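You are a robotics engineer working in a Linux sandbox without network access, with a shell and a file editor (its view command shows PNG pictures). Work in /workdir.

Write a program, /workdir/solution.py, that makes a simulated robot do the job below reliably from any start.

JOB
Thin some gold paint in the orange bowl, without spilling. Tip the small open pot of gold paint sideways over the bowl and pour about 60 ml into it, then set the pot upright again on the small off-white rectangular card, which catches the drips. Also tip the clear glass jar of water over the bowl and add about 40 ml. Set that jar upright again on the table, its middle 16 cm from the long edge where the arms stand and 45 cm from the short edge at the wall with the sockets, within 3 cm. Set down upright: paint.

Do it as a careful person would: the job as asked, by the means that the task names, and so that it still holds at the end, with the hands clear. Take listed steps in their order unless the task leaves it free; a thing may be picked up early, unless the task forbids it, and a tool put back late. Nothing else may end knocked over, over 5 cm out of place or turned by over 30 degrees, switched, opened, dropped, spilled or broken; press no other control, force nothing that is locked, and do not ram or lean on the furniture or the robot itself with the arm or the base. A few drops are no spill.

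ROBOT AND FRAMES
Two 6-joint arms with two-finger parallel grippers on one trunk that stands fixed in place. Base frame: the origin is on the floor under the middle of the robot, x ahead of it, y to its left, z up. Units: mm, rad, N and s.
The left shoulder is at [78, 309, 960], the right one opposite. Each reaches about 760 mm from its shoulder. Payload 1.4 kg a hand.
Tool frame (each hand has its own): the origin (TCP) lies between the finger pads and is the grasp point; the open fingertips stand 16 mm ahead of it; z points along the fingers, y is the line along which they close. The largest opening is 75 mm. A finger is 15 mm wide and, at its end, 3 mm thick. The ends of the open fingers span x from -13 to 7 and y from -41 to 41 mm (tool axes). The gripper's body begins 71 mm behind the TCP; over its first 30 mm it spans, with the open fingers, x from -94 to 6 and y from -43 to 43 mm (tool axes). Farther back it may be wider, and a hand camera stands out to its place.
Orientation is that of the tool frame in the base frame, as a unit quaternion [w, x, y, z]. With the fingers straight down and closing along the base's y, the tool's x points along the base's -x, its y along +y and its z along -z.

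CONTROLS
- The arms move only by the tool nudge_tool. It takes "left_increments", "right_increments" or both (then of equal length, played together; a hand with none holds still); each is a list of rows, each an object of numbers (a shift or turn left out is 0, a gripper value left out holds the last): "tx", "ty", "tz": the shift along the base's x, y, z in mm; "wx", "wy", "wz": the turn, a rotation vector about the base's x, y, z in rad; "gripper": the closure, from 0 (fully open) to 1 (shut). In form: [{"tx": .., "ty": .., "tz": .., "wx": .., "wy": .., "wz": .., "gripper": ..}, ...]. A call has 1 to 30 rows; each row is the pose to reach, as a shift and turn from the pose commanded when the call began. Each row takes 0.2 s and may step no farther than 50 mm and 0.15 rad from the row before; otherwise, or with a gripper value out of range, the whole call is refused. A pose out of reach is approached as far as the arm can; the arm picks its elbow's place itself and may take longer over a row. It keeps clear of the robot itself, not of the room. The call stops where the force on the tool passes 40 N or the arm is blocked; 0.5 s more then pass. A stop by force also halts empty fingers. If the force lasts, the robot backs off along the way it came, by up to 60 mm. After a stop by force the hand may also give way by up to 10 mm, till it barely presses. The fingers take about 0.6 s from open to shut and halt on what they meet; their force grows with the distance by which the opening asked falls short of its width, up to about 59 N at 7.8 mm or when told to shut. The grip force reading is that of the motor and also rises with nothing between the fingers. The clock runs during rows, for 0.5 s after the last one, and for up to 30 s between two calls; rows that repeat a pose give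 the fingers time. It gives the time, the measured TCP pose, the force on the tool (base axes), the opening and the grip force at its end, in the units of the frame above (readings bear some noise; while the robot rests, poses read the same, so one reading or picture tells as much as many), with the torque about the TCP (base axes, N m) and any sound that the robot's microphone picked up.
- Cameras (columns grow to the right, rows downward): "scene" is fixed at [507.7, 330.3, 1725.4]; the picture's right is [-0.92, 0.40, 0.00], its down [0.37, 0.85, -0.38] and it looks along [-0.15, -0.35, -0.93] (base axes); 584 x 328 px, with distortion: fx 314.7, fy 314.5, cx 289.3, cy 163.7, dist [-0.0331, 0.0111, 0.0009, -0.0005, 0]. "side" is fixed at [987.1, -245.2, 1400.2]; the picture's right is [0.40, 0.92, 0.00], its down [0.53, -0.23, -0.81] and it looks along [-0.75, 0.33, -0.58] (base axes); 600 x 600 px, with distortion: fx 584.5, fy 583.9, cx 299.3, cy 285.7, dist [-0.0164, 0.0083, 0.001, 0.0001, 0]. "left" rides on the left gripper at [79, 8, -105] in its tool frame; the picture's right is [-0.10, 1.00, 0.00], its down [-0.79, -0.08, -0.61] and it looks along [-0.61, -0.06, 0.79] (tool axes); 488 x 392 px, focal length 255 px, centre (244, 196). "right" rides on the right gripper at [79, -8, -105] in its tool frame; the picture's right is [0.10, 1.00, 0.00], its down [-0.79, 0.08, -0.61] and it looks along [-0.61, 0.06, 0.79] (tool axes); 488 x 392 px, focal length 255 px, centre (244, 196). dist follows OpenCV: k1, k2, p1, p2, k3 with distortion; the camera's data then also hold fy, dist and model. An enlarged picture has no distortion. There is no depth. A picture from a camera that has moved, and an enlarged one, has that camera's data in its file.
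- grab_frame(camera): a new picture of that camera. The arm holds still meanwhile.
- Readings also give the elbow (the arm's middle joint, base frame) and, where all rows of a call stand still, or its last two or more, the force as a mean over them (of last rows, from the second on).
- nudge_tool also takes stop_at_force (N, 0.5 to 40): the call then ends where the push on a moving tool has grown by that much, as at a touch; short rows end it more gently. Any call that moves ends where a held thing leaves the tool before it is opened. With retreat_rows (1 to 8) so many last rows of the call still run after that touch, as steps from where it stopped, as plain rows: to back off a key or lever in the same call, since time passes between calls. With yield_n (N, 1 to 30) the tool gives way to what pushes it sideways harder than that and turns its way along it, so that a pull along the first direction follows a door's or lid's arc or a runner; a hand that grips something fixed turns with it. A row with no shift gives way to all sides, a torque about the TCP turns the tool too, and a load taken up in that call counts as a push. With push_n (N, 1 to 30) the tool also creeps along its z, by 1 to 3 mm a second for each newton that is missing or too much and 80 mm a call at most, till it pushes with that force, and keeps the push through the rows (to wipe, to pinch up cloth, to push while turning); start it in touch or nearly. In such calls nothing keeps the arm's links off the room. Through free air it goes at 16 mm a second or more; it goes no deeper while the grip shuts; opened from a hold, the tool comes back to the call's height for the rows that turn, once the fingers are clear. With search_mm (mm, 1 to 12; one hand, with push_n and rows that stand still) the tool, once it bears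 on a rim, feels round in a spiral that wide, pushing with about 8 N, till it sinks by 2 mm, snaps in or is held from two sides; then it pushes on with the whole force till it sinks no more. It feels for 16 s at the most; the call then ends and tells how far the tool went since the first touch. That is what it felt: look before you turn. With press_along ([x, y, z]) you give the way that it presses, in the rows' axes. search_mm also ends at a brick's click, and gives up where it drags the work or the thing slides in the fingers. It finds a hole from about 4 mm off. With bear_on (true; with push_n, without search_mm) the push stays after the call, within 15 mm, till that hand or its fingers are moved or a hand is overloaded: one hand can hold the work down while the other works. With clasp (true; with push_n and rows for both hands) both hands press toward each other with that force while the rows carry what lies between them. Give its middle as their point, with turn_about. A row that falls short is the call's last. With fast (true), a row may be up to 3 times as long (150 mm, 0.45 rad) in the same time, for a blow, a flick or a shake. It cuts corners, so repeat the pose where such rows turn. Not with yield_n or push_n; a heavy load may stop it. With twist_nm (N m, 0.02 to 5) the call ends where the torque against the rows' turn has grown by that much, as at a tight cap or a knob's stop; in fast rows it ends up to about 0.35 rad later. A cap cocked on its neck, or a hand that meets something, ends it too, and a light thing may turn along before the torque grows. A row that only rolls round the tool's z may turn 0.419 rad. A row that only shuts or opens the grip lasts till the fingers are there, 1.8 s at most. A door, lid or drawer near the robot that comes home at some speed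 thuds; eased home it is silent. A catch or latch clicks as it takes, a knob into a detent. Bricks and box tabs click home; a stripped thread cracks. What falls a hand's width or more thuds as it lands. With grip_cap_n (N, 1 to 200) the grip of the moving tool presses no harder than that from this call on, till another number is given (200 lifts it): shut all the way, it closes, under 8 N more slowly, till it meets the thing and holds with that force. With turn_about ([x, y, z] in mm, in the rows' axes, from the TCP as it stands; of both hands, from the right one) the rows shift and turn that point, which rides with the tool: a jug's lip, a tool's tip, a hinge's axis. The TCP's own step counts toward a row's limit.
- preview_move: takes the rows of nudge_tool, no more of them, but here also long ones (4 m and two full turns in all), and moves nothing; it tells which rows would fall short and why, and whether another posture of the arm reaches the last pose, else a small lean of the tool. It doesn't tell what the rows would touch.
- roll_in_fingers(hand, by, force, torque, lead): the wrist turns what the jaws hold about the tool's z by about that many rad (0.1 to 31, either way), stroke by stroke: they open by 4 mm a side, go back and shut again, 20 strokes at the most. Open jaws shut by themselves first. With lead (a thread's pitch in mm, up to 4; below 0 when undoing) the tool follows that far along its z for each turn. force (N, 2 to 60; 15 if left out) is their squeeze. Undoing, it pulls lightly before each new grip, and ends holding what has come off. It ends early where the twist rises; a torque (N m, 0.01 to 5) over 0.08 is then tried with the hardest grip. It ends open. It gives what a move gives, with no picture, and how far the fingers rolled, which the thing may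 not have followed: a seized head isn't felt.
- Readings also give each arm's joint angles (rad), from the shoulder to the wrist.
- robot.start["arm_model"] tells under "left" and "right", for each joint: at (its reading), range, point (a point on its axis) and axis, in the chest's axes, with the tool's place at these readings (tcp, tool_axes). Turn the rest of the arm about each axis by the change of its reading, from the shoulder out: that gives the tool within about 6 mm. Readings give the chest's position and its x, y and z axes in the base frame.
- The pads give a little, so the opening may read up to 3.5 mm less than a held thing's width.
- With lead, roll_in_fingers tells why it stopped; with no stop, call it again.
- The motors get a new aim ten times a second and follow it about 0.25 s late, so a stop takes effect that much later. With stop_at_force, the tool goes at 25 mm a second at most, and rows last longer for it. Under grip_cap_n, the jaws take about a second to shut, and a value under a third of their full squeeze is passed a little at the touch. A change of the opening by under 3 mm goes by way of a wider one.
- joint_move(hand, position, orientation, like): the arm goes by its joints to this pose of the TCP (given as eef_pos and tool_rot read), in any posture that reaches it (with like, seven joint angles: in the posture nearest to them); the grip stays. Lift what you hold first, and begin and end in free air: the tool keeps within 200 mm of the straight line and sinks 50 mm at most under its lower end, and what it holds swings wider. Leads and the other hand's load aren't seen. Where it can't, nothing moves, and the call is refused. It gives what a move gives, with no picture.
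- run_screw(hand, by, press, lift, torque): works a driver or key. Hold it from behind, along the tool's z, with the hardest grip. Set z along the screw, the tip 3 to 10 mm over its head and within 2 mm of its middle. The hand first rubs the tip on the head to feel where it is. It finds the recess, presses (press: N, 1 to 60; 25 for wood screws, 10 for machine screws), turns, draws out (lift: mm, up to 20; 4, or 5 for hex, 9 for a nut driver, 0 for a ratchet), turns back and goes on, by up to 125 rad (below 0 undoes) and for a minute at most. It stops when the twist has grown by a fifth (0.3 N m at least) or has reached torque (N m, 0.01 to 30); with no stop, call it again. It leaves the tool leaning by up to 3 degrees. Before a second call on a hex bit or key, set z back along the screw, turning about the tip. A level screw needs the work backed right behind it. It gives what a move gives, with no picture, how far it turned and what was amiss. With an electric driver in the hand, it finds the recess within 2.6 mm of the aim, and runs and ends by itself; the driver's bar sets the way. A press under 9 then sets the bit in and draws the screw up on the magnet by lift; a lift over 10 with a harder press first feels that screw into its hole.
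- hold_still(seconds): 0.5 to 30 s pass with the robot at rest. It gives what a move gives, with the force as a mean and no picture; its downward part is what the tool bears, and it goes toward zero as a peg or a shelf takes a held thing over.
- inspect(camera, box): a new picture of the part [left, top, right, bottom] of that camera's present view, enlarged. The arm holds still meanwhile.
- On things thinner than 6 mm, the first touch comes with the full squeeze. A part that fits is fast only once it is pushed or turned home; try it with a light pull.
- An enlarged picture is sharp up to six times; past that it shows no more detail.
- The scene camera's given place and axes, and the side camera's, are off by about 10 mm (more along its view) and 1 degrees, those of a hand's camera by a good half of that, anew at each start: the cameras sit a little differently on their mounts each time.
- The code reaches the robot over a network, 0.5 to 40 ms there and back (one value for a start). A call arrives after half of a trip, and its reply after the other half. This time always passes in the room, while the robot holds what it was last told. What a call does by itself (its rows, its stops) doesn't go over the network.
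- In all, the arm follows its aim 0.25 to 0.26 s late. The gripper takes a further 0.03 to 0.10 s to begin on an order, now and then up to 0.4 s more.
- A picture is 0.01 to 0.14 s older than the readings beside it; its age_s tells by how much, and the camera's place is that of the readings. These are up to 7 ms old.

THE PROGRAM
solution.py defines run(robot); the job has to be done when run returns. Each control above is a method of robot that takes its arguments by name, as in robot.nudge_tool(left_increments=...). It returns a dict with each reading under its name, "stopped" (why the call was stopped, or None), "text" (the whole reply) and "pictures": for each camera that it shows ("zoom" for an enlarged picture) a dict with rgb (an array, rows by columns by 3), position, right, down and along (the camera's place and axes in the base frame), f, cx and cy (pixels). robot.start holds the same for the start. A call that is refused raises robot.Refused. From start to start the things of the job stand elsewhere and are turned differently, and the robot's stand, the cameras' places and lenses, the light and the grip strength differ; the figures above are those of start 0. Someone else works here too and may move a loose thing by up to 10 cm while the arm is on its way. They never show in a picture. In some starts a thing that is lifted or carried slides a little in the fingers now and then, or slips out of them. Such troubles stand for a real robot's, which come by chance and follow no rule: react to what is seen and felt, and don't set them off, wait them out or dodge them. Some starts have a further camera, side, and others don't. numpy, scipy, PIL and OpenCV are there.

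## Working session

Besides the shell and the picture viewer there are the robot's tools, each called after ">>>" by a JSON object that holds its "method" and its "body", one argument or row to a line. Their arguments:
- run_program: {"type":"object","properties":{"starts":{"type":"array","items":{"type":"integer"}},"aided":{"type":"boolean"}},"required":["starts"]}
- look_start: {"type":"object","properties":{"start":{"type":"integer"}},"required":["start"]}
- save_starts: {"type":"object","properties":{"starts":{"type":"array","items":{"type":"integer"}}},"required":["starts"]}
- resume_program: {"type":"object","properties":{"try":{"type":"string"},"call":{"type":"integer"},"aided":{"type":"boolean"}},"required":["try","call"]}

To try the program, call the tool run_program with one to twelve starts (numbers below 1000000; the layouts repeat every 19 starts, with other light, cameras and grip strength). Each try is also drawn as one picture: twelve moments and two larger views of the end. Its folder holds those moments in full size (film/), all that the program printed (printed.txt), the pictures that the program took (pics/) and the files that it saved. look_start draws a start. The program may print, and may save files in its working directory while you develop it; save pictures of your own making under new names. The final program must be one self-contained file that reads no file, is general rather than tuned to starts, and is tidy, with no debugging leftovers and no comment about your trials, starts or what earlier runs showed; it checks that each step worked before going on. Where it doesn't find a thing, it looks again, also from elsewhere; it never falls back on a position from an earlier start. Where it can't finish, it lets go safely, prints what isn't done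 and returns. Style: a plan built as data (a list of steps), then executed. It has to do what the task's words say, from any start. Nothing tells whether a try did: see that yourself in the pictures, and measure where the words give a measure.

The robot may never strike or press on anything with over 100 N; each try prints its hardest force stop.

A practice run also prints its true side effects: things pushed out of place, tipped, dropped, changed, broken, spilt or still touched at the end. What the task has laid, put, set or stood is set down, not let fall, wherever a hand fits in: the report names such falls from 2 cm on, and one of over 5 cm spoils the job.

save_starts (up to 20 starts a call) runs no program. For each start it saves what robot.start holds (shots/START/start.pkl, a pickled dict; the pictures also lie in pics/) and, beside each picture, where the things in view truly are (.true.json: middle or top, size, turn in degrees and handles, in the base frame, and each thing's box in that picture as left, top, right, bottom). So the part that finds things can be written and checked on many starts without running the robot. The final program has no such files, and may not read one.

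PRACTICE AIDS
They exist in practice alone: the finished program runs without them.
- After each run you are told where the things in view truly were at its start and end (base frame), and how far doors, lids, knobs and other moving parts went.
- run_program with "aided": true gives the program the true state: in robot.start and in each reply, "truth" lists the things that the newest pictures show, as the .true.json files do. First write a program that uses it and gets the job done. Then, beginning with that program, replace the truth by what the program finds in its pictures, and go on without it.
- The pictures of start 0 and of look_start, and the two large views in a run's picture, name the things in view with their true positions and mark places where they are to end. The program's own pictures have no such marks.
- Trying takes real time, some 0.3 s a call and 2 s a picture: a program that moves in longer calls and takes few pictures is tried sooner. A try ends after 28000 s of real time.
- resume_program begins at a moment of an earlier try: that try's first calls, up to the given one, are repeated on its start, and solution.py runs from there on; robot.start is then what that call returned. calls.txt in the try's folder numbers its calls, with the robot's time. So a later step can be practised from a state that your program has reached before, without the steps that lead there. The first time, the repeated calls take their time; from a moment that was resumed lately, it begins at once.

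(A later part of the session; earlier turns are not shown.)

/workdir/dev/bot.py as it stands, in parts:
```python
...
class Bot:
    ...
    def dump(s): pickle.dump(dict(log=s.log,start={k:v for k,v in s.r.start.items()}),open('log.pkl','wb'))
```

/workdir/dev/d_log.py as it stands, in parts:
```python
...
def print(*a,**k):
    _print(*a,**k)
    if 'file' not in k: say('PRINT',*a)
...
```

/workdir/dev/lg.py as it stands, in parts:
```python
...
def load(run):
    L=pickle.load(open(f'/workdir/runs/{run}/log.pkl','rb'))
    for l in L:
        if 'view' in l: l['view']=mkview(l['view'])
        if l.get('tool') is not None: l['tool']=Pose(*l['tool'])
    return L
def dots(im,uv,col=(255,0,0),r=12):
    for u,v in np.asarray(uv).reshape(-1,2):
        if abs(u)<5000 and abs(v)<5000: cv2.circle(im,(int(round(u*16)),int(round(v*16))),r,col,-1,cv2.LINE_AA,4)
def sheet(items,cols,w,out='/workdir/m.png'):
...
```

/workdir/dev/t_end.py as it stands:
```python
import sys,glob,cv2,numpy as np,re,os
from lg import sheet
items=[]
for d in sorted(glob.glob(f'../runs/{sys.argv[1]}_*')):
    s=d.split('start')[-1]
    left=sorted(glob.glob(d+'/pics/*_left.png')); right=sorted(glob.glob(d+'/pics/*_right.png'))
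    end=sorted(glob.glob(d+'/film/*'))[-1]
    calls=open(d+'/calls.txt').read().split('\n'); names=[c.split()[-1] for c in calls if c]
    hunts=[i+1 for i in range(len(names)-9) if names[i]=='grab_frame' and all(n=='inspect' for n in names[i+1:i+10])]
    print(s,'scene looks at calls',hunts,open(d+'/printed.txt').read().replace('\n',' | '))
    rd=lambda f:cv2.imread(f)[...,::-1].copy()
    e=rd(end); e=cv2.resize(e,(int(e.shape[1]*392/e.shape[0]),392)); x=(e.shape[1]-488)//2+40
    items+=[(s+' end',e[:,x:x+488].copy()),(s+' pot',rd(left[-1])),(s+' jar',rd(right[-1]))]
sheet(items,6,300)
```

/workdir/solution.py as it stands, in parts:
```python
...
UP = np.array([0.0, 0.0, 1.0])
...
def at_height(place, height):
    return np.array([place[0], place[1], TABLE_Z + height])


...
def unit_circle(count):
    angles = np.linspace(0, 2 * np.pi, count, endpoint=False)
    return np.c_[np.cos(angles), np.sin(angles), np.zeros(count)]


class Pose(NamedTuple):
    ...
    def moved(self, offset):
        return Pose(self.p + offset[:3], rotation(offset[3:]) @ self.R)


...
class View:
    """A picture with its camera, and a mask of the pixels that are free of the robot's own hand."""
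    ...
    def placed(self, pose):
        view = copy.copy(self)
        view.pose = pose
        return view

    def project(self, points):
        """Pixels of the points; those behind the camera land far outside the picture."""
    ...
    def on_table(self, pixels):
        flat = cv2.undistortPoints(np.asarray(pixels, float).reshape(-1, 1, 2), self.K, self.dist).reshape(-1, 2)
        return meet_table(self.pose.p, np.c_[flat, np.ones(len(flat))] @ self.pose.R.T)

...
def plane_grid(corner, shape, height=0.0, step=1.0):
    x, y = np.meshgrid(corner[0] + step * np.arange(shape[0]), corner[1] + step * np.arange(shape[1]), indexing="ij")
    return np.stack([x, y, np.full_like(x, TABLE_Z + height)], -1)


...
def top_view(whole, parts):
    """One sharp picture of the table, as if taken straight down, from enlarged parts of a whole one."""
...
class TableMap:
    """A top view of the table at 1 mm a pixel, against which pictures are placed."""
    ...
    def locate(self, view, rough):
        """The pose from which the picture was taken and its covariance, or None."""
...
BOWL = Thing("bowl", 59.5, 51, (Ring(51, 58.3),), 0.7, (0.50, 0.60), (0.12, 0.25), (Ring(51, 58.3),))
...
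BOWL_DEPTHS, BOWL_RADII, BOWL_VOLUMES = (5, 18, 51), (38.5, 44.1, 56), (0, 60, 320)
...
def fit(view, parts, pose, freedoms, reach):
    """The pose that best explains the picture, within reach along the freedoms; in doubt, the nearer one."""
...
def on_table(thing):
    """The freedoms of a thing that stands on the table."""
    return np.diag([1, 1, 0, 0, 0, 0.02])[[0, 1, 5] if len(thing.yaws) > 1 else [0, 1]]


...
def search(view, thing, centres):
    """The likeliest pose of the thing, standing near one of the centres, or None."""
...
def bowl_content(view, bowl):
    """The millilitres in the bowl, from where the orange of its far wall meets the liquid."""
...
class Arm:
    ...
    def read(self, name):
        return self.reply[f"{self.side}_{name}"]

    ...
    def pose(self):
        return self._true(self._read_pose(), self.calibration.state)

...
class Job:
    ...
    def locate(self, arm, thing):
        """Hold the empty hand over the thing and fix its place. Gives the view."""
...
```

View /workdir/m.png

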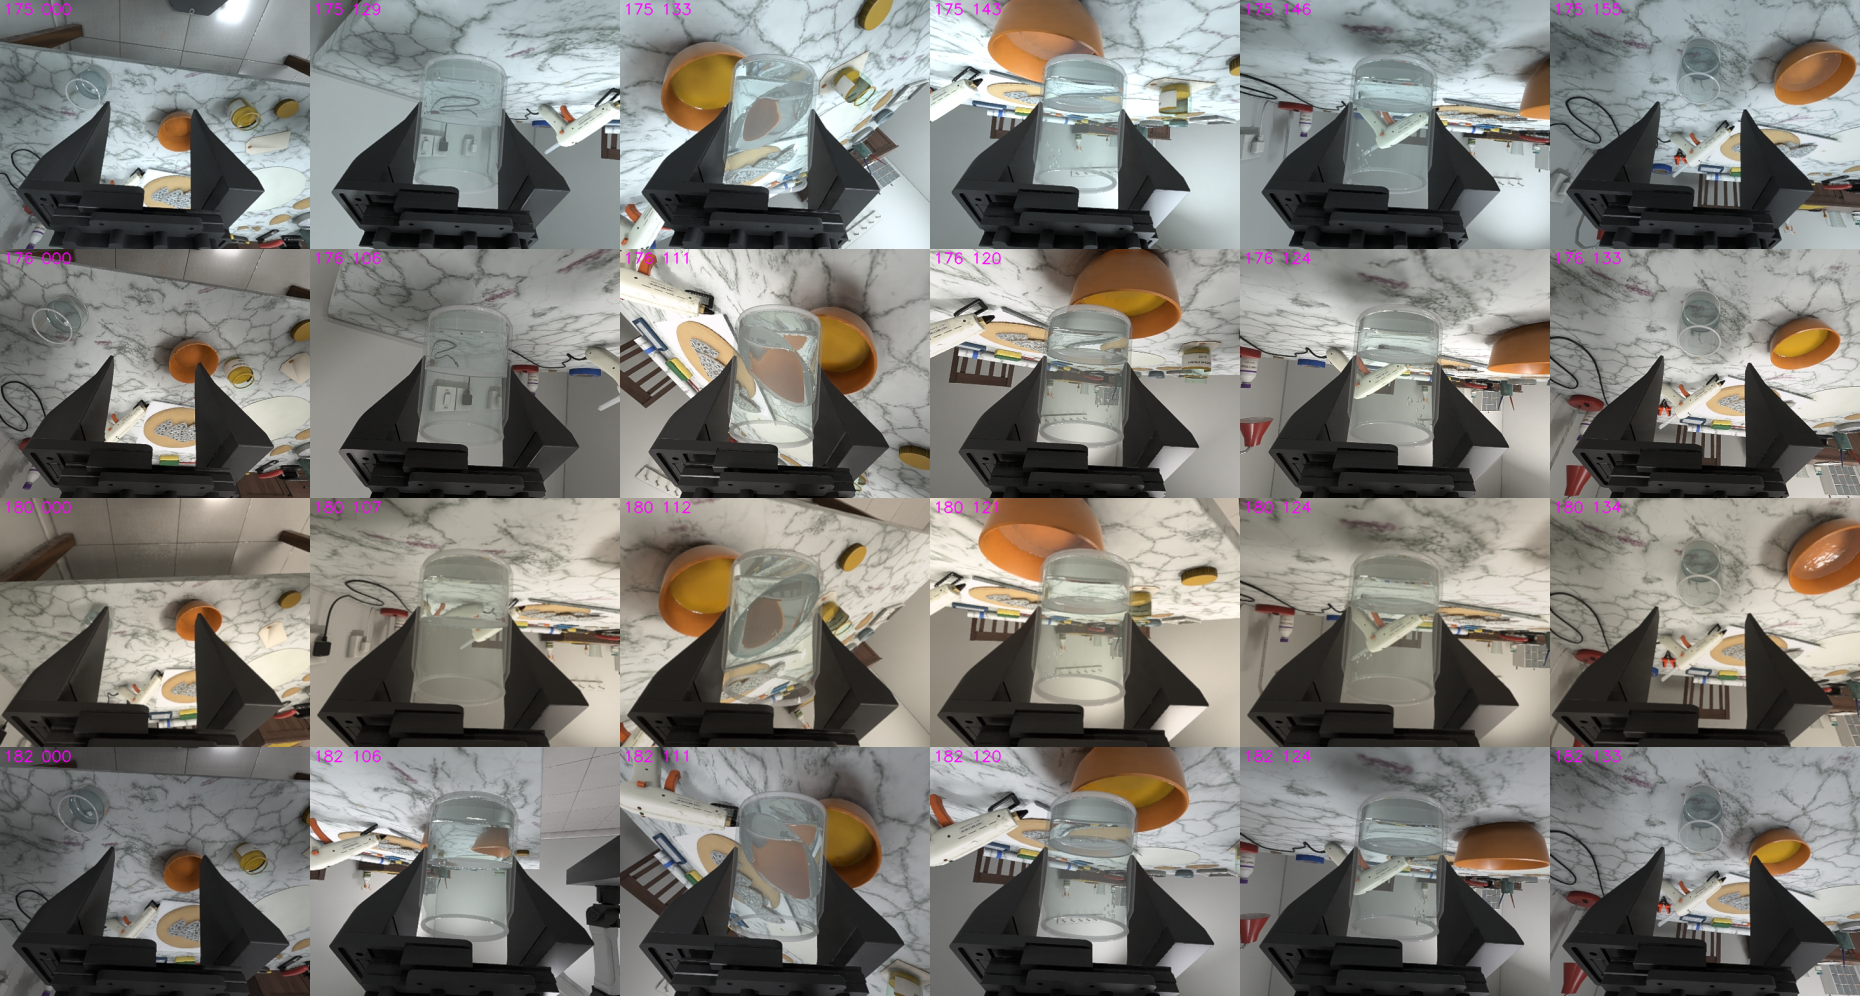

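>>> {"method": "run_program", "body": {
  "starts": [185,186,187,188,189,190,191,192,193]
}}

```text
start 185: the program ran to its end; ended at 234 s after 124 calls; force stops 0; side effects: none; picture: runs/043_start185/film.png
truly, at the start (base frame, mm): poster paint jar middle [428.0, 214.0, 793.0], turned -33.0 degrees; bead bowl middle [441.0, 29.0, 775.0], turned -14.0 degrees; cardboard gift tag middle [474.0, 327.0, 751.0], turned 62.0 degrees; rinsing jar middle [322.0, -144.0, 795.0], turned 113.0 degrees; craft table front top [395.0, 120.0, 750.0], turned -90.0 degrees; lid middle [330.0, 270.0, 757.0], turned -90.0 degrees
truly, at the end (base frame, mm): poster paint jar middle [462.0, 328.0, 795.0], turned -11.0 degrees; bead bowl middle [441.0, 29.0, 775.0], turned -14.0 degrees; cardboard gift tag middle [474.0, 327.0, 751.0], turned 62.0 degrees; rinsing jar middle [431.0, -184.0, 795.0], turned 69.0 degrees; craft table front top [395.0, 120.0, 750.0], turned -90.0 degrees; lid middle [330.0, 270.0, 757.0], turned -90.0 degrees; socket switch middle [602.0, -608.0, 920.0], turned to 0.0 degrees (shut 0.0, open 16.0)
truly, parts that move: socket switch turns from 0 (shut) to 16 (open) degrees: 0 at the start, 0 to 0 on the way, 0 at the end; glue gun trigger turns from 0 (shut) to 16 (open) degrees: -0 at the start, -0 to -0 on the way, -0 at the end; glue gun stand turns from 0 (shut) to 135 (open) degrees: -0 at the start, -0 to -0 on the way, -0 at the end; glue gun switch slides from 0 (shut) to 9 (open) mm: -0 at the start, -0 to -0 on the way, -0 at the end
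The level shows about 66 ml poured from the paint pot.
The level shows about 41 ml poured from the water jar.
Done.

start 186: the program ran to its end; ended at 218 s after 125 calls; force stops 0; side effects: none; picture: runs/043_start186/film.png
truly, at the start (base frame, mm): poster paint jar middle [512.0, 52.0, 793.0], turned -5.0 degrees; bead bowl middle [512.0, -87.0, 775.0], turned -69.0 degrees; cardboard gift tag middle [472.0, 263.0, 751.0], turned 0.0 degrees; rinsing jar middle [410.0, -266.0, 795.0], turned 162.0 degrees; craft table front top [445.0, 20.0, 750.0], turned -90.0 degrees; lid middle [380.0, 170.0, 757.0], turned -90.0 degrees
truly, at the end (base frame, mm): poster paint jar middle [470.0, 261.0, 795.0], turned 39.0 degrees; bead bowl middle [512.0, -87.0, 775.0], turned -69.0 degrees; cardboard gift tag middle [472.0, 263.0, 751.0], turned 0.0 degrees; rinsing jar middle [483.0, -277.0, 795.0], turned 132.0 degrees; craft table front top [445.0, 20.0, 750.0], turned -90.0 degrees; lid middle [380.0, 170.0, 757.0], turned -90.0 degrees
truly, parts that move: glue gun switch slides from 0 (shut) to 9 (open) mm: -0 at the start, -0 to -0 on the way, -0 at the end; glue gun trigger turns from 0 (shut) to 16 (open) degrees: -0 at the start, -0 to -0 on the way, -0 at the end; socket switch turns from 0 (shut) to 16 (open) degrees: 0 at the start, 0 to 0 on the way, 0 at the end; glue gun stand turns from 0 (shut) to 135 (open) degrees: -0 at the start, -0 to -0 on the way, -0 at the end
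The level shows about 64 ml poured from the paint pot.
The level shows about 41 ml poured from the water jar.
Done.

start 187: the program ran to its end; ended at 215 s after 111 calls; force stops 0; side effects: none; picture: runs/043_start187/film.png
truly, at the start (base frame, mm): poster paint jar middle [470.0, 69.0, 793.0], turned 108.0 degrees; bead bowl middle [570.0, -58.0, 775.0], turned 173.0 degrees; cardboard gift tag middle [522.0, 189.0, 751.0], turned -105.0 degrees; rinsing jar middle [388.0, -305.0, 795.0], turned -10.0 degrees; craft table front top [445.0, 70.0, 750.0], turned -90.0 degrees; lid middle [380.0, 220.0, 757.0], turned -90.0 degrees
truly, at the end (base frame, mm): poster paint jar middle [523.0, 189.0, 795.0], turned 124.0 degrees; bead bowl middle [570.0, -58.0, 775.0], turned 173.0 degrees; cardboard gift tag middle [522.0, 189.0, 751.0], turned -105.0 degrees; rinsing jar middle [482.0, -234.0, 795.0], turned 40.0 degrees; craft table front top [445.0, 70.0, 750.0], turned -90.0 degrees; lid middle [380.0, 220.0, 757.0], turned -90.0 degrees; socket switch middle [652.0, -658.0, 920.0], turned to 0.0 degrees (shut 0.0, open 16.0)
truly, parts that move: socket switch turns from 0 (shut) to 16 (open) degrees: 0 at the start, 0 to 0 on the way, 0 at the end; glue gun trigger turns from 0 (shut) to 16 (open) degrees: -0 at the start, -0 to -0 on the way, -0 at the end; glue gun stand turns from 0 (shut) to 135 (open) degrees: -0 at the start, -0 to -0 on the way, -0 at the end; glue gun switch slides from 0 (shut) to 9 (open) mm: -0 at the start, -0 to -0 on the way, -0 at the end
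The level shows about 64 ml poured from the paint pot.
The level shows about 46 ml poured from the water jar.
Done.

start 188: the program ran to its end; ended at 201 s after 110 calls; force stops 0; side effects: none; picture: runs/043_start188/film.png
truly, at the start (base frame, mm): poster paint jar middle [523.0, 133.0, 793.0], turned 50.0 degrees; bead bowl middle [460.0, -16.0, 775.0], turned 170.0 degrees; cardboard gift tag middle [478.0, 254.0, 751.0], turned 83.0 degrees; rinsing jar middle [405.0, -254.0, 795.0], turned 122.0 degrees; craft table front top [445.0, 70.0, 750.0], turned -90.0 degrees; lid middle [380.0, 220.0, 757.0], turned -90.0 degrees
truly, at the end (base frame, mm): poster paint jar middle [479.0, 253.0, 795.0], turned 72.0 degrees; bead bowl middle [460.0, -16.0, 775.0], turned 170.0 degrees; cardboard gift tag middle [479.0, 254.0, 751.0], turned 83.0 degrees; rinsing jar middle [481.0, -235.0, 795.0], turned 100.0 degrees; craft table front top [445.0, 70.0, 750.0], turned -90.0 degrees; lid middle [380.0, 220.0, 757.0], turned -90.0 degrees; socket switch middle [652.0, -658.0, 920.0], turned to 0.0 degrees (shut 0.0, open 16.0)
truly, parts that move: socket switch turns from 0 (shut) to 16 (open) degrees: 0 at the start, 0 to 0 on the way, 0 at the end; glue gun trigger turns from 0 (shut) to 16 (open) degrees: -0 at the start, -0 to -0 on the way, -0 at the end; glue gun stand turns from 0 (shut) to 135 (open) degrees: -0 at the start, -0 to -0 on the way, -0 at the end; glue gun switch slides from 0 (shut) to 9 (open) mm: -0 at the start, -0 to -0 on the way, -0 at the end
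The level shows about 57 ml poured from the paint pot.
The level shows about 46 ml poured from the water jar.
Done.

start 189: the program ran to its end; ended at 215 s after 111 calls; force stops 0; side effects: none; picture: runs/043_start189/film.png
truly, at the start (base frame, mm): poster paint jar middle [456.0, 44.0, 793.0], turned 132.0 degrees; bead bowl middle [604.0, -28.0, 775.0], turned -73.0 degrees; cardboard gift tag middle [555.0, 307.0, 751.0], turned 92.0 degrees; rinsing jar middle [404.0, -247.0, 795.0], turned 121.0 degrees; craft table front top [495.0, 70.0, 750.0], turned -90.0 degrees; lid middle [430.0, 220.0, 757.0], turned -90.0 degrees
truly, at the end (base frame, mm): poster paint jar middle [556.0, 308.0, 795.0], turned 167.0 degrees; bead bowl middle [604.0, -28.0, 775.0], turned -73.0 degrees; cardboard gift tag middle [555.0, 307.0, 751.0], turned 92.0 degrees; rinsing jar middle [530.0, -236.0, 795.0], turned 96.0 degrees; craft table front top [495.0, 70.0, 750.0], turned -90.0 degrees; lid middle [430.0, 220.0, 757.0], turned -90.0 degrees
truly, parts that move: socket switch turns from 0 (shut) to 16 (open) degrees: 0 at the start, 0 to 0 on the way, 0 at the end; glue gun trigger turns from 0 (shut) to 16 (open) degrees: -0 at the start, -0 to -0 on the way, -0 at the end; glue gun stand turns from 0 (shut) to 135 (open) degrees: -0 at the start, -0 to -0 on the way, -0 at the end; glue gun switch slides from 0 (shut) to 9 (open) mm: -0 at the start, -0 to -0 on the way, -0 at the end
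The level shows about 59 ml poured from the paint pot.
The level shows about 44 ml poured from the water jar.
Done.

start 190: the program ran to its end; ended at 202 s after 110 calls; force stops 0; side effects: none; picture: runs/043_start190/film.png
truly, at the start (base frame, mm): poster paint jar middle [506.0, 75.0, 793.0], turned 27.0 degrees; bead bowl middle [372.0, -78.0, 775.0], turned 0.0 degrees; cardboard gift tag middle [535.0, 270.0, 751.0], turned -113.0 degrees; rinsing jar middle [373.0, -270.0, 795.0], turned -104.0 degrees; craft table front top [445.0, 20.0, 750.0], turned -90.0 degrees; lid middle [380.0, 170.0, 757.0], turned -90.0 degrees
truly, at the end (base frame, mm): poster paint jar middle [536.0, 270.0, 795.0], turned 50.0 degrees; bead bowl middle [372.0, -78.0, 775.0], turned 0.0 degrees; cardboard gift tag middle [535.0, 270.0, 751.0], turned -113.0 degrees; rinsing jar middle [482.0, -273.0, 795.0], turned -146.0 degrees; craft table front top [445.0, 20.0, 750.0], turned -90.0 degrees
truly, parts that move: socket switch turns from 0 (shut) to 16 (open) degrees: 0 at the start, 0 to 0 on the way, 0 at the end; glue gun trigger turns from 0 (shut) to 16 (open) degrees: -0 at the start, -0 to -0 on the way, -0 at the end; glue gun stand turns from 0 (shut) to 135 (open) degrees: -0 at the start, -0 to -0 on the way, -0 at the end; glue gun switch slides from 0 (shut) to 9 (open) mm: -0 at the start, -0 to -0 on the way, -0 at the end
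The level shows about 66 ml poured from the paint pot.
The level shows about 42 ml poured from the water jar.
Done.

start 191: the program ran to its end; ended at 212 s after 111 calls; force stops 0; side effects: none; picture: runs/043_start191/film.png
truly, at the start (base frame, mm): poster paint jar middle [568.0, 73.0, 793.0], turned 158.0 degrees; bead bowl middle [535.0, -65.0, 775.0], turned 96.0 degrees; cardboard gift tag middle [574.0, 214.0, 751.0], turned 110.0 degrees; rinsing jar middle [410.0, -217.0, 795.0], turned 32.0 degrees; craft table front top [495.0, 70.0, 750.0], turned -90.0 degrees; lid middle [430.0, 220.0, 757.0], turned -90.0 degrees
truly, at the end (base frame, mm): poster paint jar middle [575.0, 212.0, 795.0], turned -172.0 degrees; bead bowl middle [535.0, -65.0, 775.0], turned 96.0 degrees; cardboard gift tag middle [574.0, 214.0, 751.0], turned 110.0 degrees; rinsing jar middle [530.0, -233.0, 795.0], turned 10.0 degrees; craft table front top [495.0, 70.0, 750.0], turned -90.0 degrees; lid middle [430.0, 220.0, 757.0], turned -90.0 degrees
truly, parts that move: socket switch turns from 0 (shut) to 16 (open) degrees: 0 at the start, 0 to 0 on the way, 0 at the end; glue gun trigger turns from 0 (shut) to 16 (open) degrees: -0 at the start, -0 to -0 on the way, -0 at the end; glue gun stand turns from 0 (shut) to 135 (open) degrees: -0 at the start, -0 to -0 on the way, -0 at the end; glue gun switch slides from 0 (shut) to 9 (open) mm: -0 at the start, -0 to -0 on the way, -0 at the end
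The level shows about 74 ml poured from the paint pot.
The level shows about 42 ml poured from the water jar.
Done.

start 192: the program ran to its end; ended at 196 s after 110 calls; force stops 0; side effects: none; picture: runs/043_start192/film.png
truly, at the start (base frame, mm): poster paint jar middle [446.0, 144.0, 793.0], turned 173.0 degrees; bead bowl middle [396.0, -10.0, 775.0], turned -107.0 degrees; cardboard gift tag middle [401.0, 359.0, 751.0], turned 43.0 degrees; rinsing jar middle [309.0, -177.0, 795.0], turned 24.0 degrees; craft table front top [395.0, 70.0, 750.0], turned -90.0 degrees; lid middle [330.0, 220.0, 757.0], turned -90.0 degrees
truly, at the end (base frame, mm): poster paint jar middle [400.0, 357.0, 795.0], turned -125.0 degrees; bead bowl middle [396.0, -10.0, 775.0], turned -107.0 degrees; cardboard gift tag middle [401.0, 359.0, 751.0], turned 43.0 degrees; rinsing jar middle [432.0, -235.0, 795.0], turned -24.0 degrees; craft table front top [395.0, 70.0, 750.0], turned -90.0 degrees; lid middle [330.0, 220.0, 757.0], turned -90.0 degrees; socket switch middle [602.0, -658.0, 920.0], turned to 0.0 degrees (shut 0.0, open 16.0)
truly, parts that move: socket switch turns from 0 (shut) to 16 (open) degrees: 0 at the start, 0 to 0 on the way, 0 at the end; glue gun switch slides from 0 (shut) to 9 (open) mm: -0 at the start, -0 to -0 on the way, -0 at the end; glue gun trigger turns from 0 (shut) to 16 (open) degrees: -0 at the start, -0 to -0 on the way, -0 at the end; glue gun stand turns from 0 (shut) to 135 (open) degrees: -0 at the start, -0 to -0 on the way, -0 at the end
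The level shows about 62 ml poured from the paint pot.
The level shows about 43 ml poured from the water jar.
Done.

start 193: the program ran to its end; ended at 208 s after 111 calls; force stops 0; side effects: none; picture: runs/043_start193/film.png
truly, at the start (base frame, mm): poster paint jar middle [504.0, 88.0, 793.0], turned 29.0 degrees; bead bowl middle [514.0, -149.0, 775.0], turned 27.0 degrees; cardboard gift tag middle [543.0, 256.0, 751.0], turned 110.0 degrees; rinsing jar middle [382.0, -245.0, 795.0], turned -88.0 degrees; craft table front top [445.0, 20.0, 750.0], turned -90.0 degrees; lid middle [380.0, 170.0, 757.0], turned -90.0 degrees
truly, at the end (base frame, mm): poster paint jar middle [545.0, 255.0, 795.0], turned 49.0 degrees; bead bowl middle [514.0, -149.0, 775.0], turned 27.0 degrees; cardboard gift tag middle [543.0, 256.0, 751.0], turned 110.0 degrees; rinsing jar middle [481.0, -284.0, 795.0], turned -111.0 degrees; craft table front top [445.0, 20.0, 750.0], turned -90.0 degrees
truly, parts that move: glue gun trigger turns from 0 (shut) to 16 (open) degrees: -0 at the start, -0 to -0 on the way, -0 at the end; glue gun stand turns from 0 (shut) to 135 (open) degrees: -0 at the start, -0 to -0 on the way, -0 at the end; socket switch turns from 0 (shut) to 16 (open) degrees: 0 at the start, 0 to 0 on the way, 0 at the end; glue gun switch slides from 0 (shut) to 9 (open) mm: -0 at the start, -0 to -0 on the way, -0 at the end
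The level shows about 55 ml poured from the paint pot.
The level shows about 42 ml poured from the water jar.
Done.
```

```bash
cd /workdir/dev; cat ../runs/043_start191/calls.txt | head -130 | awk '{printf "%s ; ", $0} END {print ""}'; cat ../runs/043_start191/pics/000_right.json; ls ../runs/043_start191/pics | grep png | tr '\n' ' '; echo; cat ../runs/043_start191/pics/004_zoom.json; cat t_vol2.py; cat t_bowls.py; cat core.py | head
```

```text
1 3.3 s nudge_tool ; 2 7.4 s nudge_tool ; 3 7.4 s grab_frame ; 4 7.4 s inspect ; 5 7.4 s inspect ; 6 7.4 s inspect ; 7 7.4 s inspect ; 8 7.4 s inspect ; 9 7.4 s inspect ; 10 7.5 s inspect ; 11 7.5 s inspect ; 12 7.5 s inspect ; 13 25.9 s grab_frame ; 14 29.5 s nudge_tool ; 15 29.5 s grab_frame ; 16 32.4 s nudge_tool ; 17 32.4 s grab_frame ; 18 36.2 s nudge_tool ; 19 43.0 s nudge_tool ; 20 44.1 s nudge_tool ; 21 44.1 s grab_frame ; 22 47.2 s nudge_tool ; 23 47.2 s grab_frame ; 24 52.3 s nudge_tool ; 25 52.3 s grab_frame ; 26 55.2 s nudge_tool ; 27 55.2 s grab_frame ; 28 57.7 s nudge_tool ; 29 57.7 s grab_frame ; 30 60.5 s nudge_tool ; 31 61.8 s nudge_tool ; 32 61.8 s grab_frame ; 33 62.6 s inspect ; 34 64.0 s nudge_tool ; 35 66.1 s nudge_tool ; 36 66.1 s grab_frame ; 37 67.1 s inspect ; 38 68.3 s nudge_tool ; 39 68.3 s grab_frame ; 40 69.3 s inspect ; 41 74.1 s nudge_tool ; 42 77.5 s nudge_tool ; 43 77.5 s grab_frame ; 44 78.5 s inspect ; 45 80.3 s nudge_tool ; 46 84.9 s nudge_tool ; 47 90.4 s hold_still ; 48 92.7 s nudge_tool ; 49 95.2 s hold_still ; 50 98.1 s nudge_tool ; 51 101.6 s hold_still ; 52 104.1 s nudge_tool ; 53 104.1 s grab_frame ; 54 104.8 s inspect ; 55 110.7 s nudge_tool ; 56 110.7 s grab_frame ; 57 111.7 s inspect ; 58 114.5 s nudge_tool ; 59 114.5 s grab_frame ; 60 115.5 s inspect ; 61 117.5 s nudge_tool ; 62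 119.2 s nudge_tool ; 63 120.5 s nudge_tool ; 64 122.3 s nudge_tool ; 65 125.0 s nudge_tool ; 66 128.3 s nudge_tool ; 67 128.3 s grab_frame ; 68 136.5 s nudge_tool ; 69 141.7 s nudge_tool ; 70 141.7 s grab_frame ; 71 146.2 s nudge_tool ; 72 146.2 s grab_frame ; 73 150.7 s nudge_tool ; 74 150.7 s grab_frame ; 75 153.8 s nudge_tool ; 76 153.8 s grab_frame ; 77 156.5 s nudge_tool ; 78 156.5 s grab_frame ; 79 159.2 s nudge_tool ; 80 160.6 s nudge_tool ; 81 160.6 s grab_frame ; 82 161.4 s inspect ; 83 162.7 s nudge_tool ; 84 164.9 s nudge_tool ; 85 164.9 s grab_frame ; 86 165.8 s inspect ; 87 165.9 s grab_frame ; 88 166.9 s inspect ; 89 170.6 s nudge_tool ; 90 174.0 s nudge_tool ; 91 174.0 s grab_frame ; 92 174.9 s inspect ; 93 176.7 s nudge_tool ; 94 178.4 s nudge_tool ; 95 180.2 s nudge_tool ; 96 182.7 s hold_still ; 97 185.6 s nudge_tool ; 98 189.1 s hold_still ; 99 189.1 s grab_frame ; 100 190.2 s inspect ; 101 193.8 s nudge_tool ; 102 193.8 s grab_frame ; 103 194.6 s inspect ; 104 196.4 s nudge_tool ; 105 197.7 s nudge_tool ; 106 199.0 s nudge_tool ; 107 200.3 s nudge_tool ; 108 203.1 s nudge_tool ; 109 206.5 s nudge_tool ; 110 206.6 s grab_frame ; 111 211.5 s nudge_tool ; 
{"position": [205.7, -180.9, 1115.2], "right": [-0.0994, 0.995, -0.0063], "down": [0.7858, 0.0823, 0.6129], "along": [0.6104, 0.0559, -0.7901], "f": 255.0, "cx": 244.0, "cy": 196.0, "age_s": 0.092}000_left.png 000_right.png 000_scene.png 000_side.png 004_scene.png 005_zoom.png 006_zoom.png 007_zoom.png 008_zoom.png 009_zoom.png 010_zoom.png 011_zoom.png 012_zoom.png 013_zoom.png 014_right.png 017_right.png 020_right.png 025_left.png 027_left.png 030_left.png 032_left.png 035_left.png 038_left.png 039_zoom.png 043_left.png 044_zoom.png 046_left.png 047_zoom.png 052_left.png 053_zoom.png 066_left.png 067_zoom.png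 070_left.png 071_zoom.png 073_left.png 074_zoom.png 083_left.png 087_right.png 090_right.png 092_right.png 094_right.png 097_right.png 100_right.png 101_zoom.png 105_right.png 106_zoom.png 107_right.png 108_zoom.png 112_right.png 113_zoom.png 121_right.png 122_zoom.png 124_right.png 125_zoom.png 133_right.png 
from lg import *
from t_vol import hidden_load
import sys,glob,os,warnings
warnings.simplefilter('ignore')
def level(view,bowl):
    heights=np.arange(7,42,0.25)
    radii=np.interp(heights,[5,16.5,23,51],[38.5,43.5,46,56])
    around=np.array([heading(bearing(bowl.p-view.pose.p)+t) for t in np.linspace(-50,50,41)*DEG])
    pixels=view.project(bowl.p+radii[:,None,None]*around+heights[:,None,None]*UP)
    shade=np.log(sample(view.rgb.astype(np.float32),pixels)+6)
    red=np.where(view.sees(pixels),shade[...,0]-shade[...,1],np.nan)
    steps=np.nan_to_num(np.nanmedian(red[10:]-red[:-10],axis=1)); steps=np.convolve(steps,np.ones(7)/7,'same')
    return heights[steps.argmax()+5],steps.max()
if __name__=='__main__':
  for run in sorted(sum((glob.glob('../runs/'+a) for a in sys.argv[1:]),[])):
    run=os.path.basename(run); L=load(run); out=[]
    for i,l in enumerate(L):
        if l.get('tool') is None or 'bowl' not in l['places']: continue
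        t=None if l['load'] is None else np.arccos(min(1,(l['tool']@Pose(*l['load'][1])).R[2,2]))/DEG
        if not((l['tag'].startswith('pour') and 'pick_up' not in l['tag']) or l['tag'].startswith('find_bowl')) or 'real bowl' in l['places']: continue
        if t and t>20: continue
        v=hidden_load(l,l['view']); s=fit(v,BOWL.parts,Pose(*l['places']['bowl']),on_table(BOWL),9)
        h,c=level(v,s.pose); o='%s%d %.1f'%('top' if t is None else l['side'][0],i,h)
        if t is None:
            s3=fit(v,BOWL.parts,s.pose,np.eye(6)[:3],3); o+='/%.1f dz%.1f'%(level(v,s3.pose)[0],s3.pose.p[2]-750)
        out.append(o+' (%.2f)'%c if c>0.06 else '-%.2f'%c)
    print(run[9:],' | '.join(out))
from lg import *
import sys
items=[]
for run in sys.argv[1:]:
    L=load(run); pick=[]
    for i,l in enumerate(L):
        if l.get('tool') is None or 'bowl' not in l['places']: continue
        t=0 if l['load'] is None else np.arccos(min(1,(l['tool']@Pose(*l['load'][1])).R[2,2]))/DEG
        if t>35 or l['tag'].startswith('find_bowl'): pick.append(i)
    for i in pick[-5:]:
        l=L[i]; v=l['view']; c=at_height(l['places']['bowl'][0],30); u,w=v.project(c); h=int(70*v.f/np.linalg.norm(c-v.pose.p))
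        items.append((f'{run[9:]} {i}',cv2.getRectSubPix(v.rgb,(2*h,2*h),(float(u),float(w)))))
sheet(items,5,260)
"""Thin the gold paint: pour 60 ml of paint and 40 ml of water into the orange bowl.

The job is the list of steps in PLAN, at the end of this file. The scene camera gives a top view of
the veined table. Each picture from a hand is matched to that view, which calibrates the arms; all
places are given in the frame of that view (mm, rad). A vessel's tilt sets how much it pours, and
the liquid's level is then read to check the amount.
"""
import copy
from typing import Callable, NamedTuple
cat: ../runs/043_start191/pics/004_zoom.json: No such file or directory
```

```bash
cd /workdir/dev; python3 t_end.py 043
```

```text
185 scene looks at calls [3] The level shows about 66 ml poured from the paint pot. | The level shows about 41 ml poured from the water jar. | Done. | 
186 scene looks at calls [3, 59] The level shows about 64 ml poured from the paint pot. | The level shows about 41 ml poured from the water jar. | Done. | 
187 scene looks at calls [3] The level shows about 64 ml poured from the paint pot. | The level shows about 46 ml poured from the water jar. | Done. | 
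188 scene looks at calls [3] The level shows about 57 ml poured from the paint pot. | The level shows about 46 ml poured from the water jar. | Done. | 
189 scene looks at calls [3] The level shows about 59 ml poured from the paint pot. | The level shows about 44 ml poured from the water jar. | Done. | 
190 scene looks at calls [3] The level shows about 66 ml poured from the paint pot. | The level shows about 42 ml poured from the water jar. | Done. | 
191 scene looks at calls [3] The level shows about 74 ml poured from the paint pot. | The level shows about 42 ml poured from the water jar. | Done. | 
192 scene looks at calls [3] The level shows about 62 ml poured from the paint pot. | The level shows about 43 ml poured from the water jar. | Done. | 
193 scene looks at calls [3] The level shows about 55 ml poured from the paint pot. | The level shows about 42 ml poured from the water jar. | Done. | 
```

View /workdir/m.png

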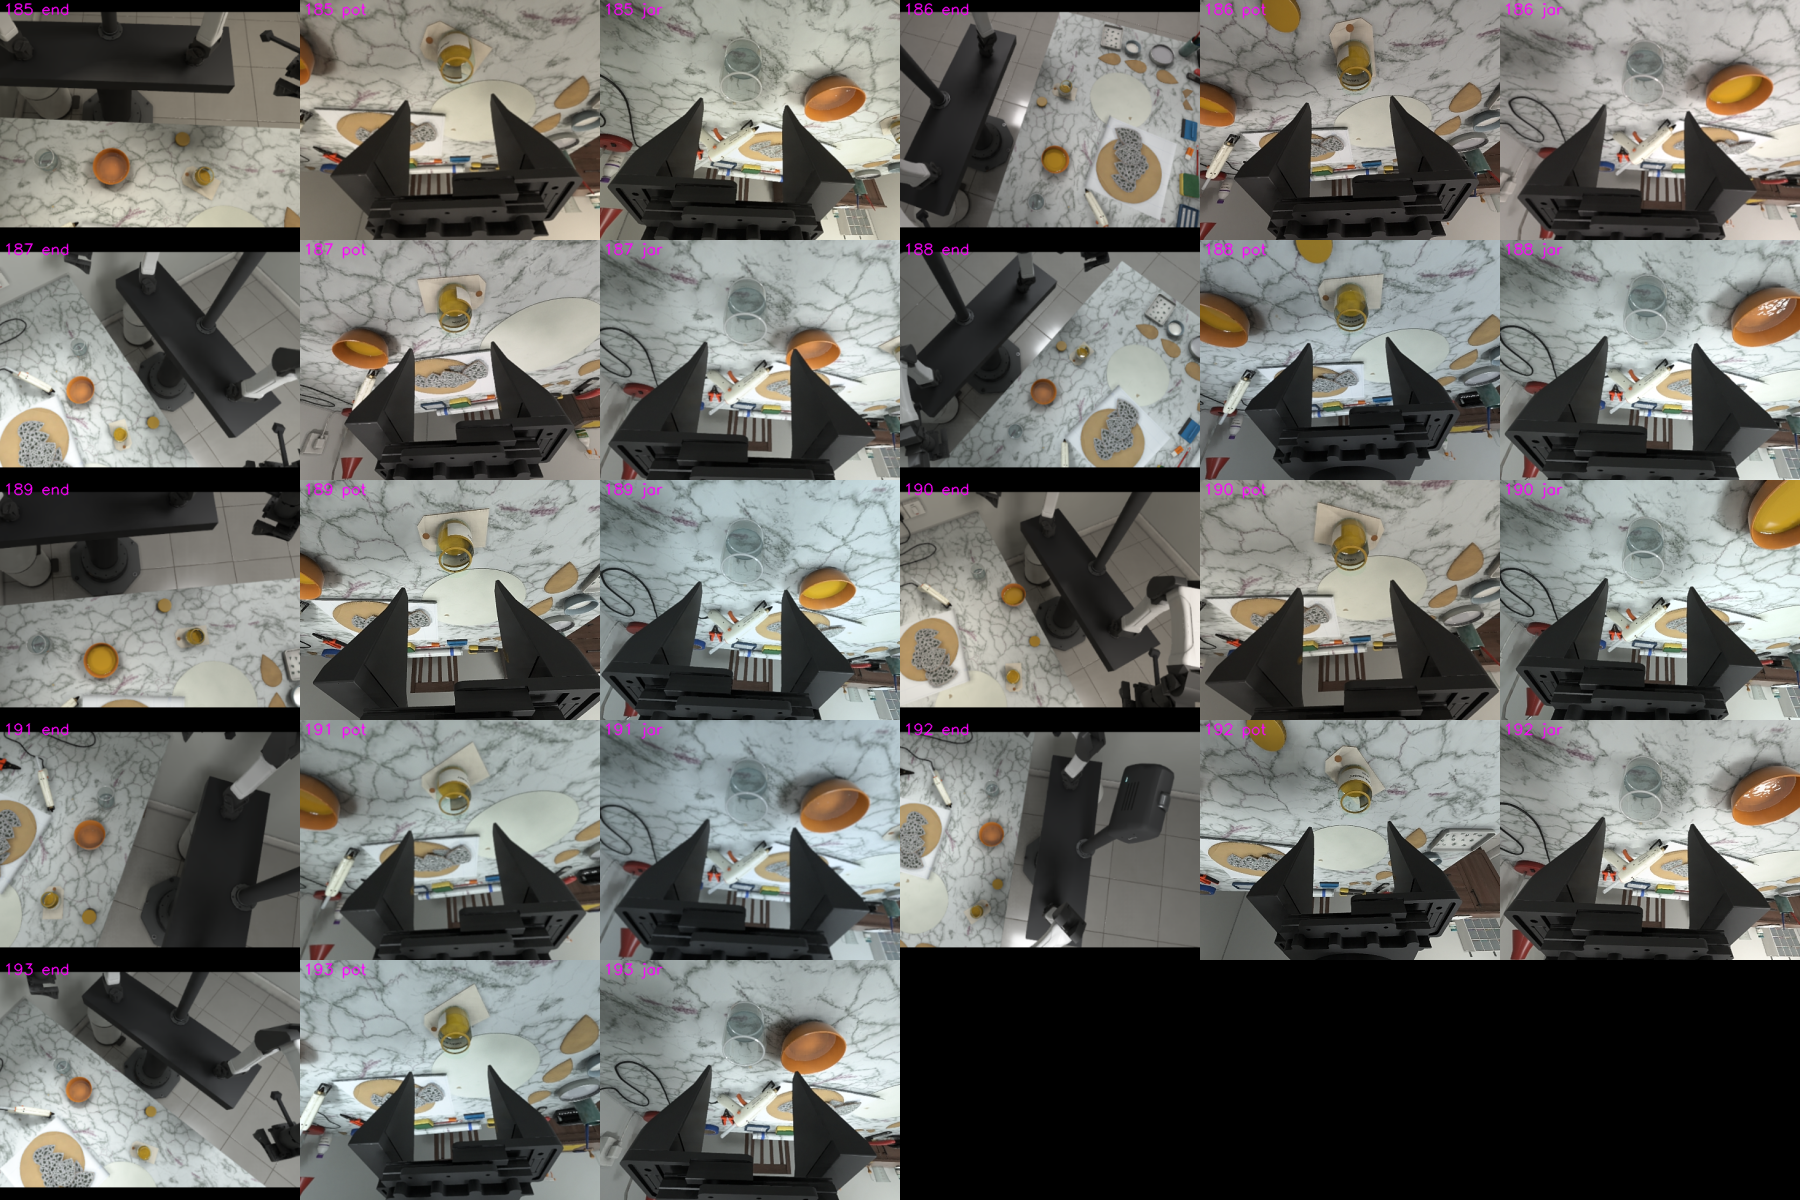

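```bash
cd /workdir/dev; cat > t_remeasure.py <<'E'
import glob,json,sys,cv2,numpy as np,os,warnings,pickle
warnings.simplefilter('ignore')
sys.path.insert(0,'/workdir')
from solution import *
from multiprocessing import Pool
def pic(f):
    d=json.load(open(f[:-4]+'.json')) if os.path.exists(f[:-4]+'.json') else json.load(open(os.path.dirname(f)+'/000_'+f.split('_')[-1][:-4]+'.json'))
    d['rgb']=cv2.imread(f)[...,::-1].copy(); return View(d)
def handmask(v):
    dark=(v.rgb.max(-1)<70).astype(np.uint8); n,l=cv2.connectedComponents(dark)
    m=np.isin(l,[k for k in np.unique(l[-3:]) if k>0]).astype(np.uint8)
    v.free=~(cv2.dilate(cv2.morphologyEx(m,cv2.MORPH_CLOSE,np.ones((15,15))),np.ones((9,9)))>0); return v
def one(d):
    cv2.setNumThreads(1)
    fs=sorted(glob.glob(d+'/pics/*.png'))
    k=[i for i,f in enumerate(fs) if f.endswith('scene.png')][1]
    top=top_view(pic(fs[k]),[pic(f) for f in fs[k+1:k+10]])
    lean=TableMap(top).lean([handmask(pic(d+f'/pics/000_{s}.png')) for s in('left','right')])
    top=top.placed(top.pose.moved(lean)); T=TableMap(top)
    spots=plane_grid(TableMap.CORNER,np.array(TableMap.SHAPE)//4,step=4).reshape(-1,3); spots=spots[(spots[:,0]<700)&(abs(spots[:,1])<350)]
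    bowl=search(top,BOWL,spots)
    lefts=[f for f in fs if f.endswith('left.png')]; rights=[f for f in fs if f.endswith('right.png')]
    over=[f for f in rights if f>lefts[-1]]
    out=[];ims=[]
    for name,f in(('paint',over[0]),('end',rights[-1])):
        v=handmask(pic(f)); r=T.locate(v,True)
        if r is None: out.append(f'{name} unplaced'); continue
        v=v.placed(r[0]); s=fit(v,BOWL.parts,bowl,on_table(BOWL),18)
        s3=fit(v,BOWL.parts,s.pose,np.eye(6)[:3],3)
        out.append('%s %.0f / %.0f (score %.2f dz %.1f)'%(name,bowl_content(v,s.pose),bowl_content(v,s3.pose),s.score,s3.pose.p[2]-750))
        ims.append((name,v,s.pose,s3.pose))
    pickle.dump(ims,open('/tmp/rm_'+d.split('start')[-1]+'.pkl','wb'))
    said=[w for w in open(d+'/printed.txt').read().split() if w.isdigit()]
    return d.split('start')[-1],said,out
if __name__=='__main__':
    ds=sorted(sum((glob.glob('../runs/'+a+'_*') for a in sys.argv[1:]),[]))
    with Pool(4) as p:
        for s,said,out in p.imap(one,ds): print(s,said,' | '.join(out),flush=True)
E
nproc; time OMP_NUM_THREADS=1 python3 t_remeasure.py 042 043; rm -rf /workdir/__pycache__
```

```text
2
175 ['68', '8', '40'] paint 80 / 80 (score 0.98 dz 0.0) | end 121 / 121 (score 0.98 dz -0.4)
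176 ['66', '39'] paint 78 / 78 (score 0.98 dz 0.0) | end 115 / 113 (score 0.98 dz 0.0)
177 ['55', '45'] paint 72 / 74 (score 0.98 dz 0.0) | end 107 / 107 (score 0.96 dz 0.0)
178 ['66', '38'] paint 78 / 78 (score 0.98 dz 0.0) | end 131 / 133 (score 0.97 dz -0.4)
179 ['55', '50'] paint 84 / 84 (score 0.98 dz 0.0) | end 125 / 125 (score 0.99 dz 0.0)
180 ['64', '40'] paint 78 / 78 (score 0.98 dz 0.0) | end 113 / 113 (score 0.99 dz 0.0)
181 ['62', '41'] paint 78 / 80 (score 0.98 dz -0.4) | end 111 / 111 (score 0.98 dz 0.0)
182 ['54', '43'] paint 84 / 84 (score 0.98 dz 0.0) | end 103 / 119 (score 0.97 dz -1.4)
183 ['60', '41'] paint 76 / 74 (score 0.98 dz 0.2) | end 93 / 92 (score 0.97 dz -0.2)
184 ['55', '39'] paint 68 / 68 (score 0.98 dz 0.0) | end 101 / 105 (score 0.98 dz -0.6)
185 ['66', '41'] paint 101 / 99 (score 0.98 dz 0.2) | end 115 / 115 (score 0.98 dz 0.0)
186 ['64', '41'] paint 76 / 90 (score 0.98 dz -0.4) | end 123 / 123 (score 0.98 dz 0.0)
187 ['64', '46'] paint 78 / 74 (score 0.98 dz -0.6) | end 107 / 107 (score 0.98 dz 0.0)
188 ['57', '46'] paint 68 / 68 (score 0.98 dz 0.0) | end 109 / 109 (score 0.98 dz 0.2)
189 ['59', '44'] paint 70 / 70 (score 0.97 dz 0.2) | end 115 / 115 (score 0.98 dz -0.2)
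190 ['66', '42'] paint 76 / 76 (score 0.98 dz -0.2) | end 117 / 125 (score 0.73 dz -4.6)
191 ['74', '42'] paint 97 / 97 (score 0.98 dz 0.0) | end 123 / 125 (score 0.98 dz 0.0)
192 ['62', '43'] paint 80 / 76 (score 0.97 dz 1.2) | end 111 / 111 (score 0.99 dz 0.0)
193 ['55', '42'] paint 68 / 68 (score 0.99 dz -0.2) | end 101 / 101 (score 0.98 dz -0.4)
real	2m37.997s
user	4m44.043s
sys	0m23.050s
```

```bash
cd /workdir/dev; cat > t_remeasure2.py <<'E'
import sys,pickle,cv2,numpy as np
sys.dont_write_bytecode=True
sys.path.insert(0,'/workdir')
from solution import *
from lg import sheet,dots
items=[]
for which in (0,1):
  for s in sys.argv[1:]:
    name,v,p,p3=pickle.load(open(f'/tmp/rm_{s}.pkl','rb'))[which]
    c=at_height(p.p,35); u,w=v.project(c); h=int(72*v.f/np.linalg.norm(c-v.pose.p)); S=150/h
    M=np.array([[S,0,150-S*u],[0,S,150-S*w]]); im=cv2.warpAffine(v.rgb,M,(300,300),flags=cv2.INTER_CUBIC)
    for z,col in ((18,(0,0,255)),(26,(0,160,0))):
        if (z==18)==(which==0):
            r=np.interp(z,BOWL_DEPTHS,BOWL_RADII); dots(im,v.project(p.p+r*unit_circle(24)+z*UP)*S+M[:,2],col,14)
    d=v.pose.p-c
    items.append((f'{s} {name} el {np.degrees(np.arctan2(d[2],np.hypot(*d[:2]))):.0f}',im))
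sheet(items,6,300)
E
python3 t_remeasure2.py 191 185 188 193 179 186; head -30 t_pl2.py; grep -n "ml" log.txt | head
```

```text
from lg import *
import sys,glob,re
items=[]
for f in sorted(sum([glob.glob(f'../runs/{a}_*') for a in sys.argv[1:]],[])):
    run=f.split('/')[-1]; L=load(run)
    J=[i for i,l in enumerate(L) if l['side']=='left' and l['load'] and l['tag']!='rim' and ('gauge' in l['tag'])]
    if len(J)<2: continue
    i=J[-1]; l=L[i]; v=l['view']; r=L[i+1]; h0=Pose(*r['load'][1]); h=slide(r['view'],POT.hoop,h0,h0.inverse().p); held=l['tool']@h
    px=v.project(held.apply(22*UP)).astype(int); x0,y0=px-(70,60); k=2.2
    im=cv2.resize(v.rgb[y0:y0+120,x0:x0+140],None,fx=k,fy=k,interpolation=cv2.INTER_CUBIC)
    im=(255*(im/np.percentile(im,90)).clip(0,1)**0.8).astype(np.uint8)
    dots(im,(v.project(held.apply(24*UP)+26.5*unit_circle(20))-(x0,y0)+0.5)*k-0.5,(255,0,0),20)
    e=bearing(v.pose.p-held.p)
    dots(im,(v.project(held.apply(4.7*UP)+26.5*np.array([heading(e+t*DEG) for t in (-60,-30,0,30,60)]))-(x0,y0)+0.5)*k-0.5,(0,0,255),20)
    c=bowl_content(v,fit(v,BOWL.parts,Pose(*l['places']['bowl']),on_table(BOWL),6).pose)
    items.append((f'{run[2:3]} {run[9:]} {c:.0f}',im))
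sheet(items,6,308)
```

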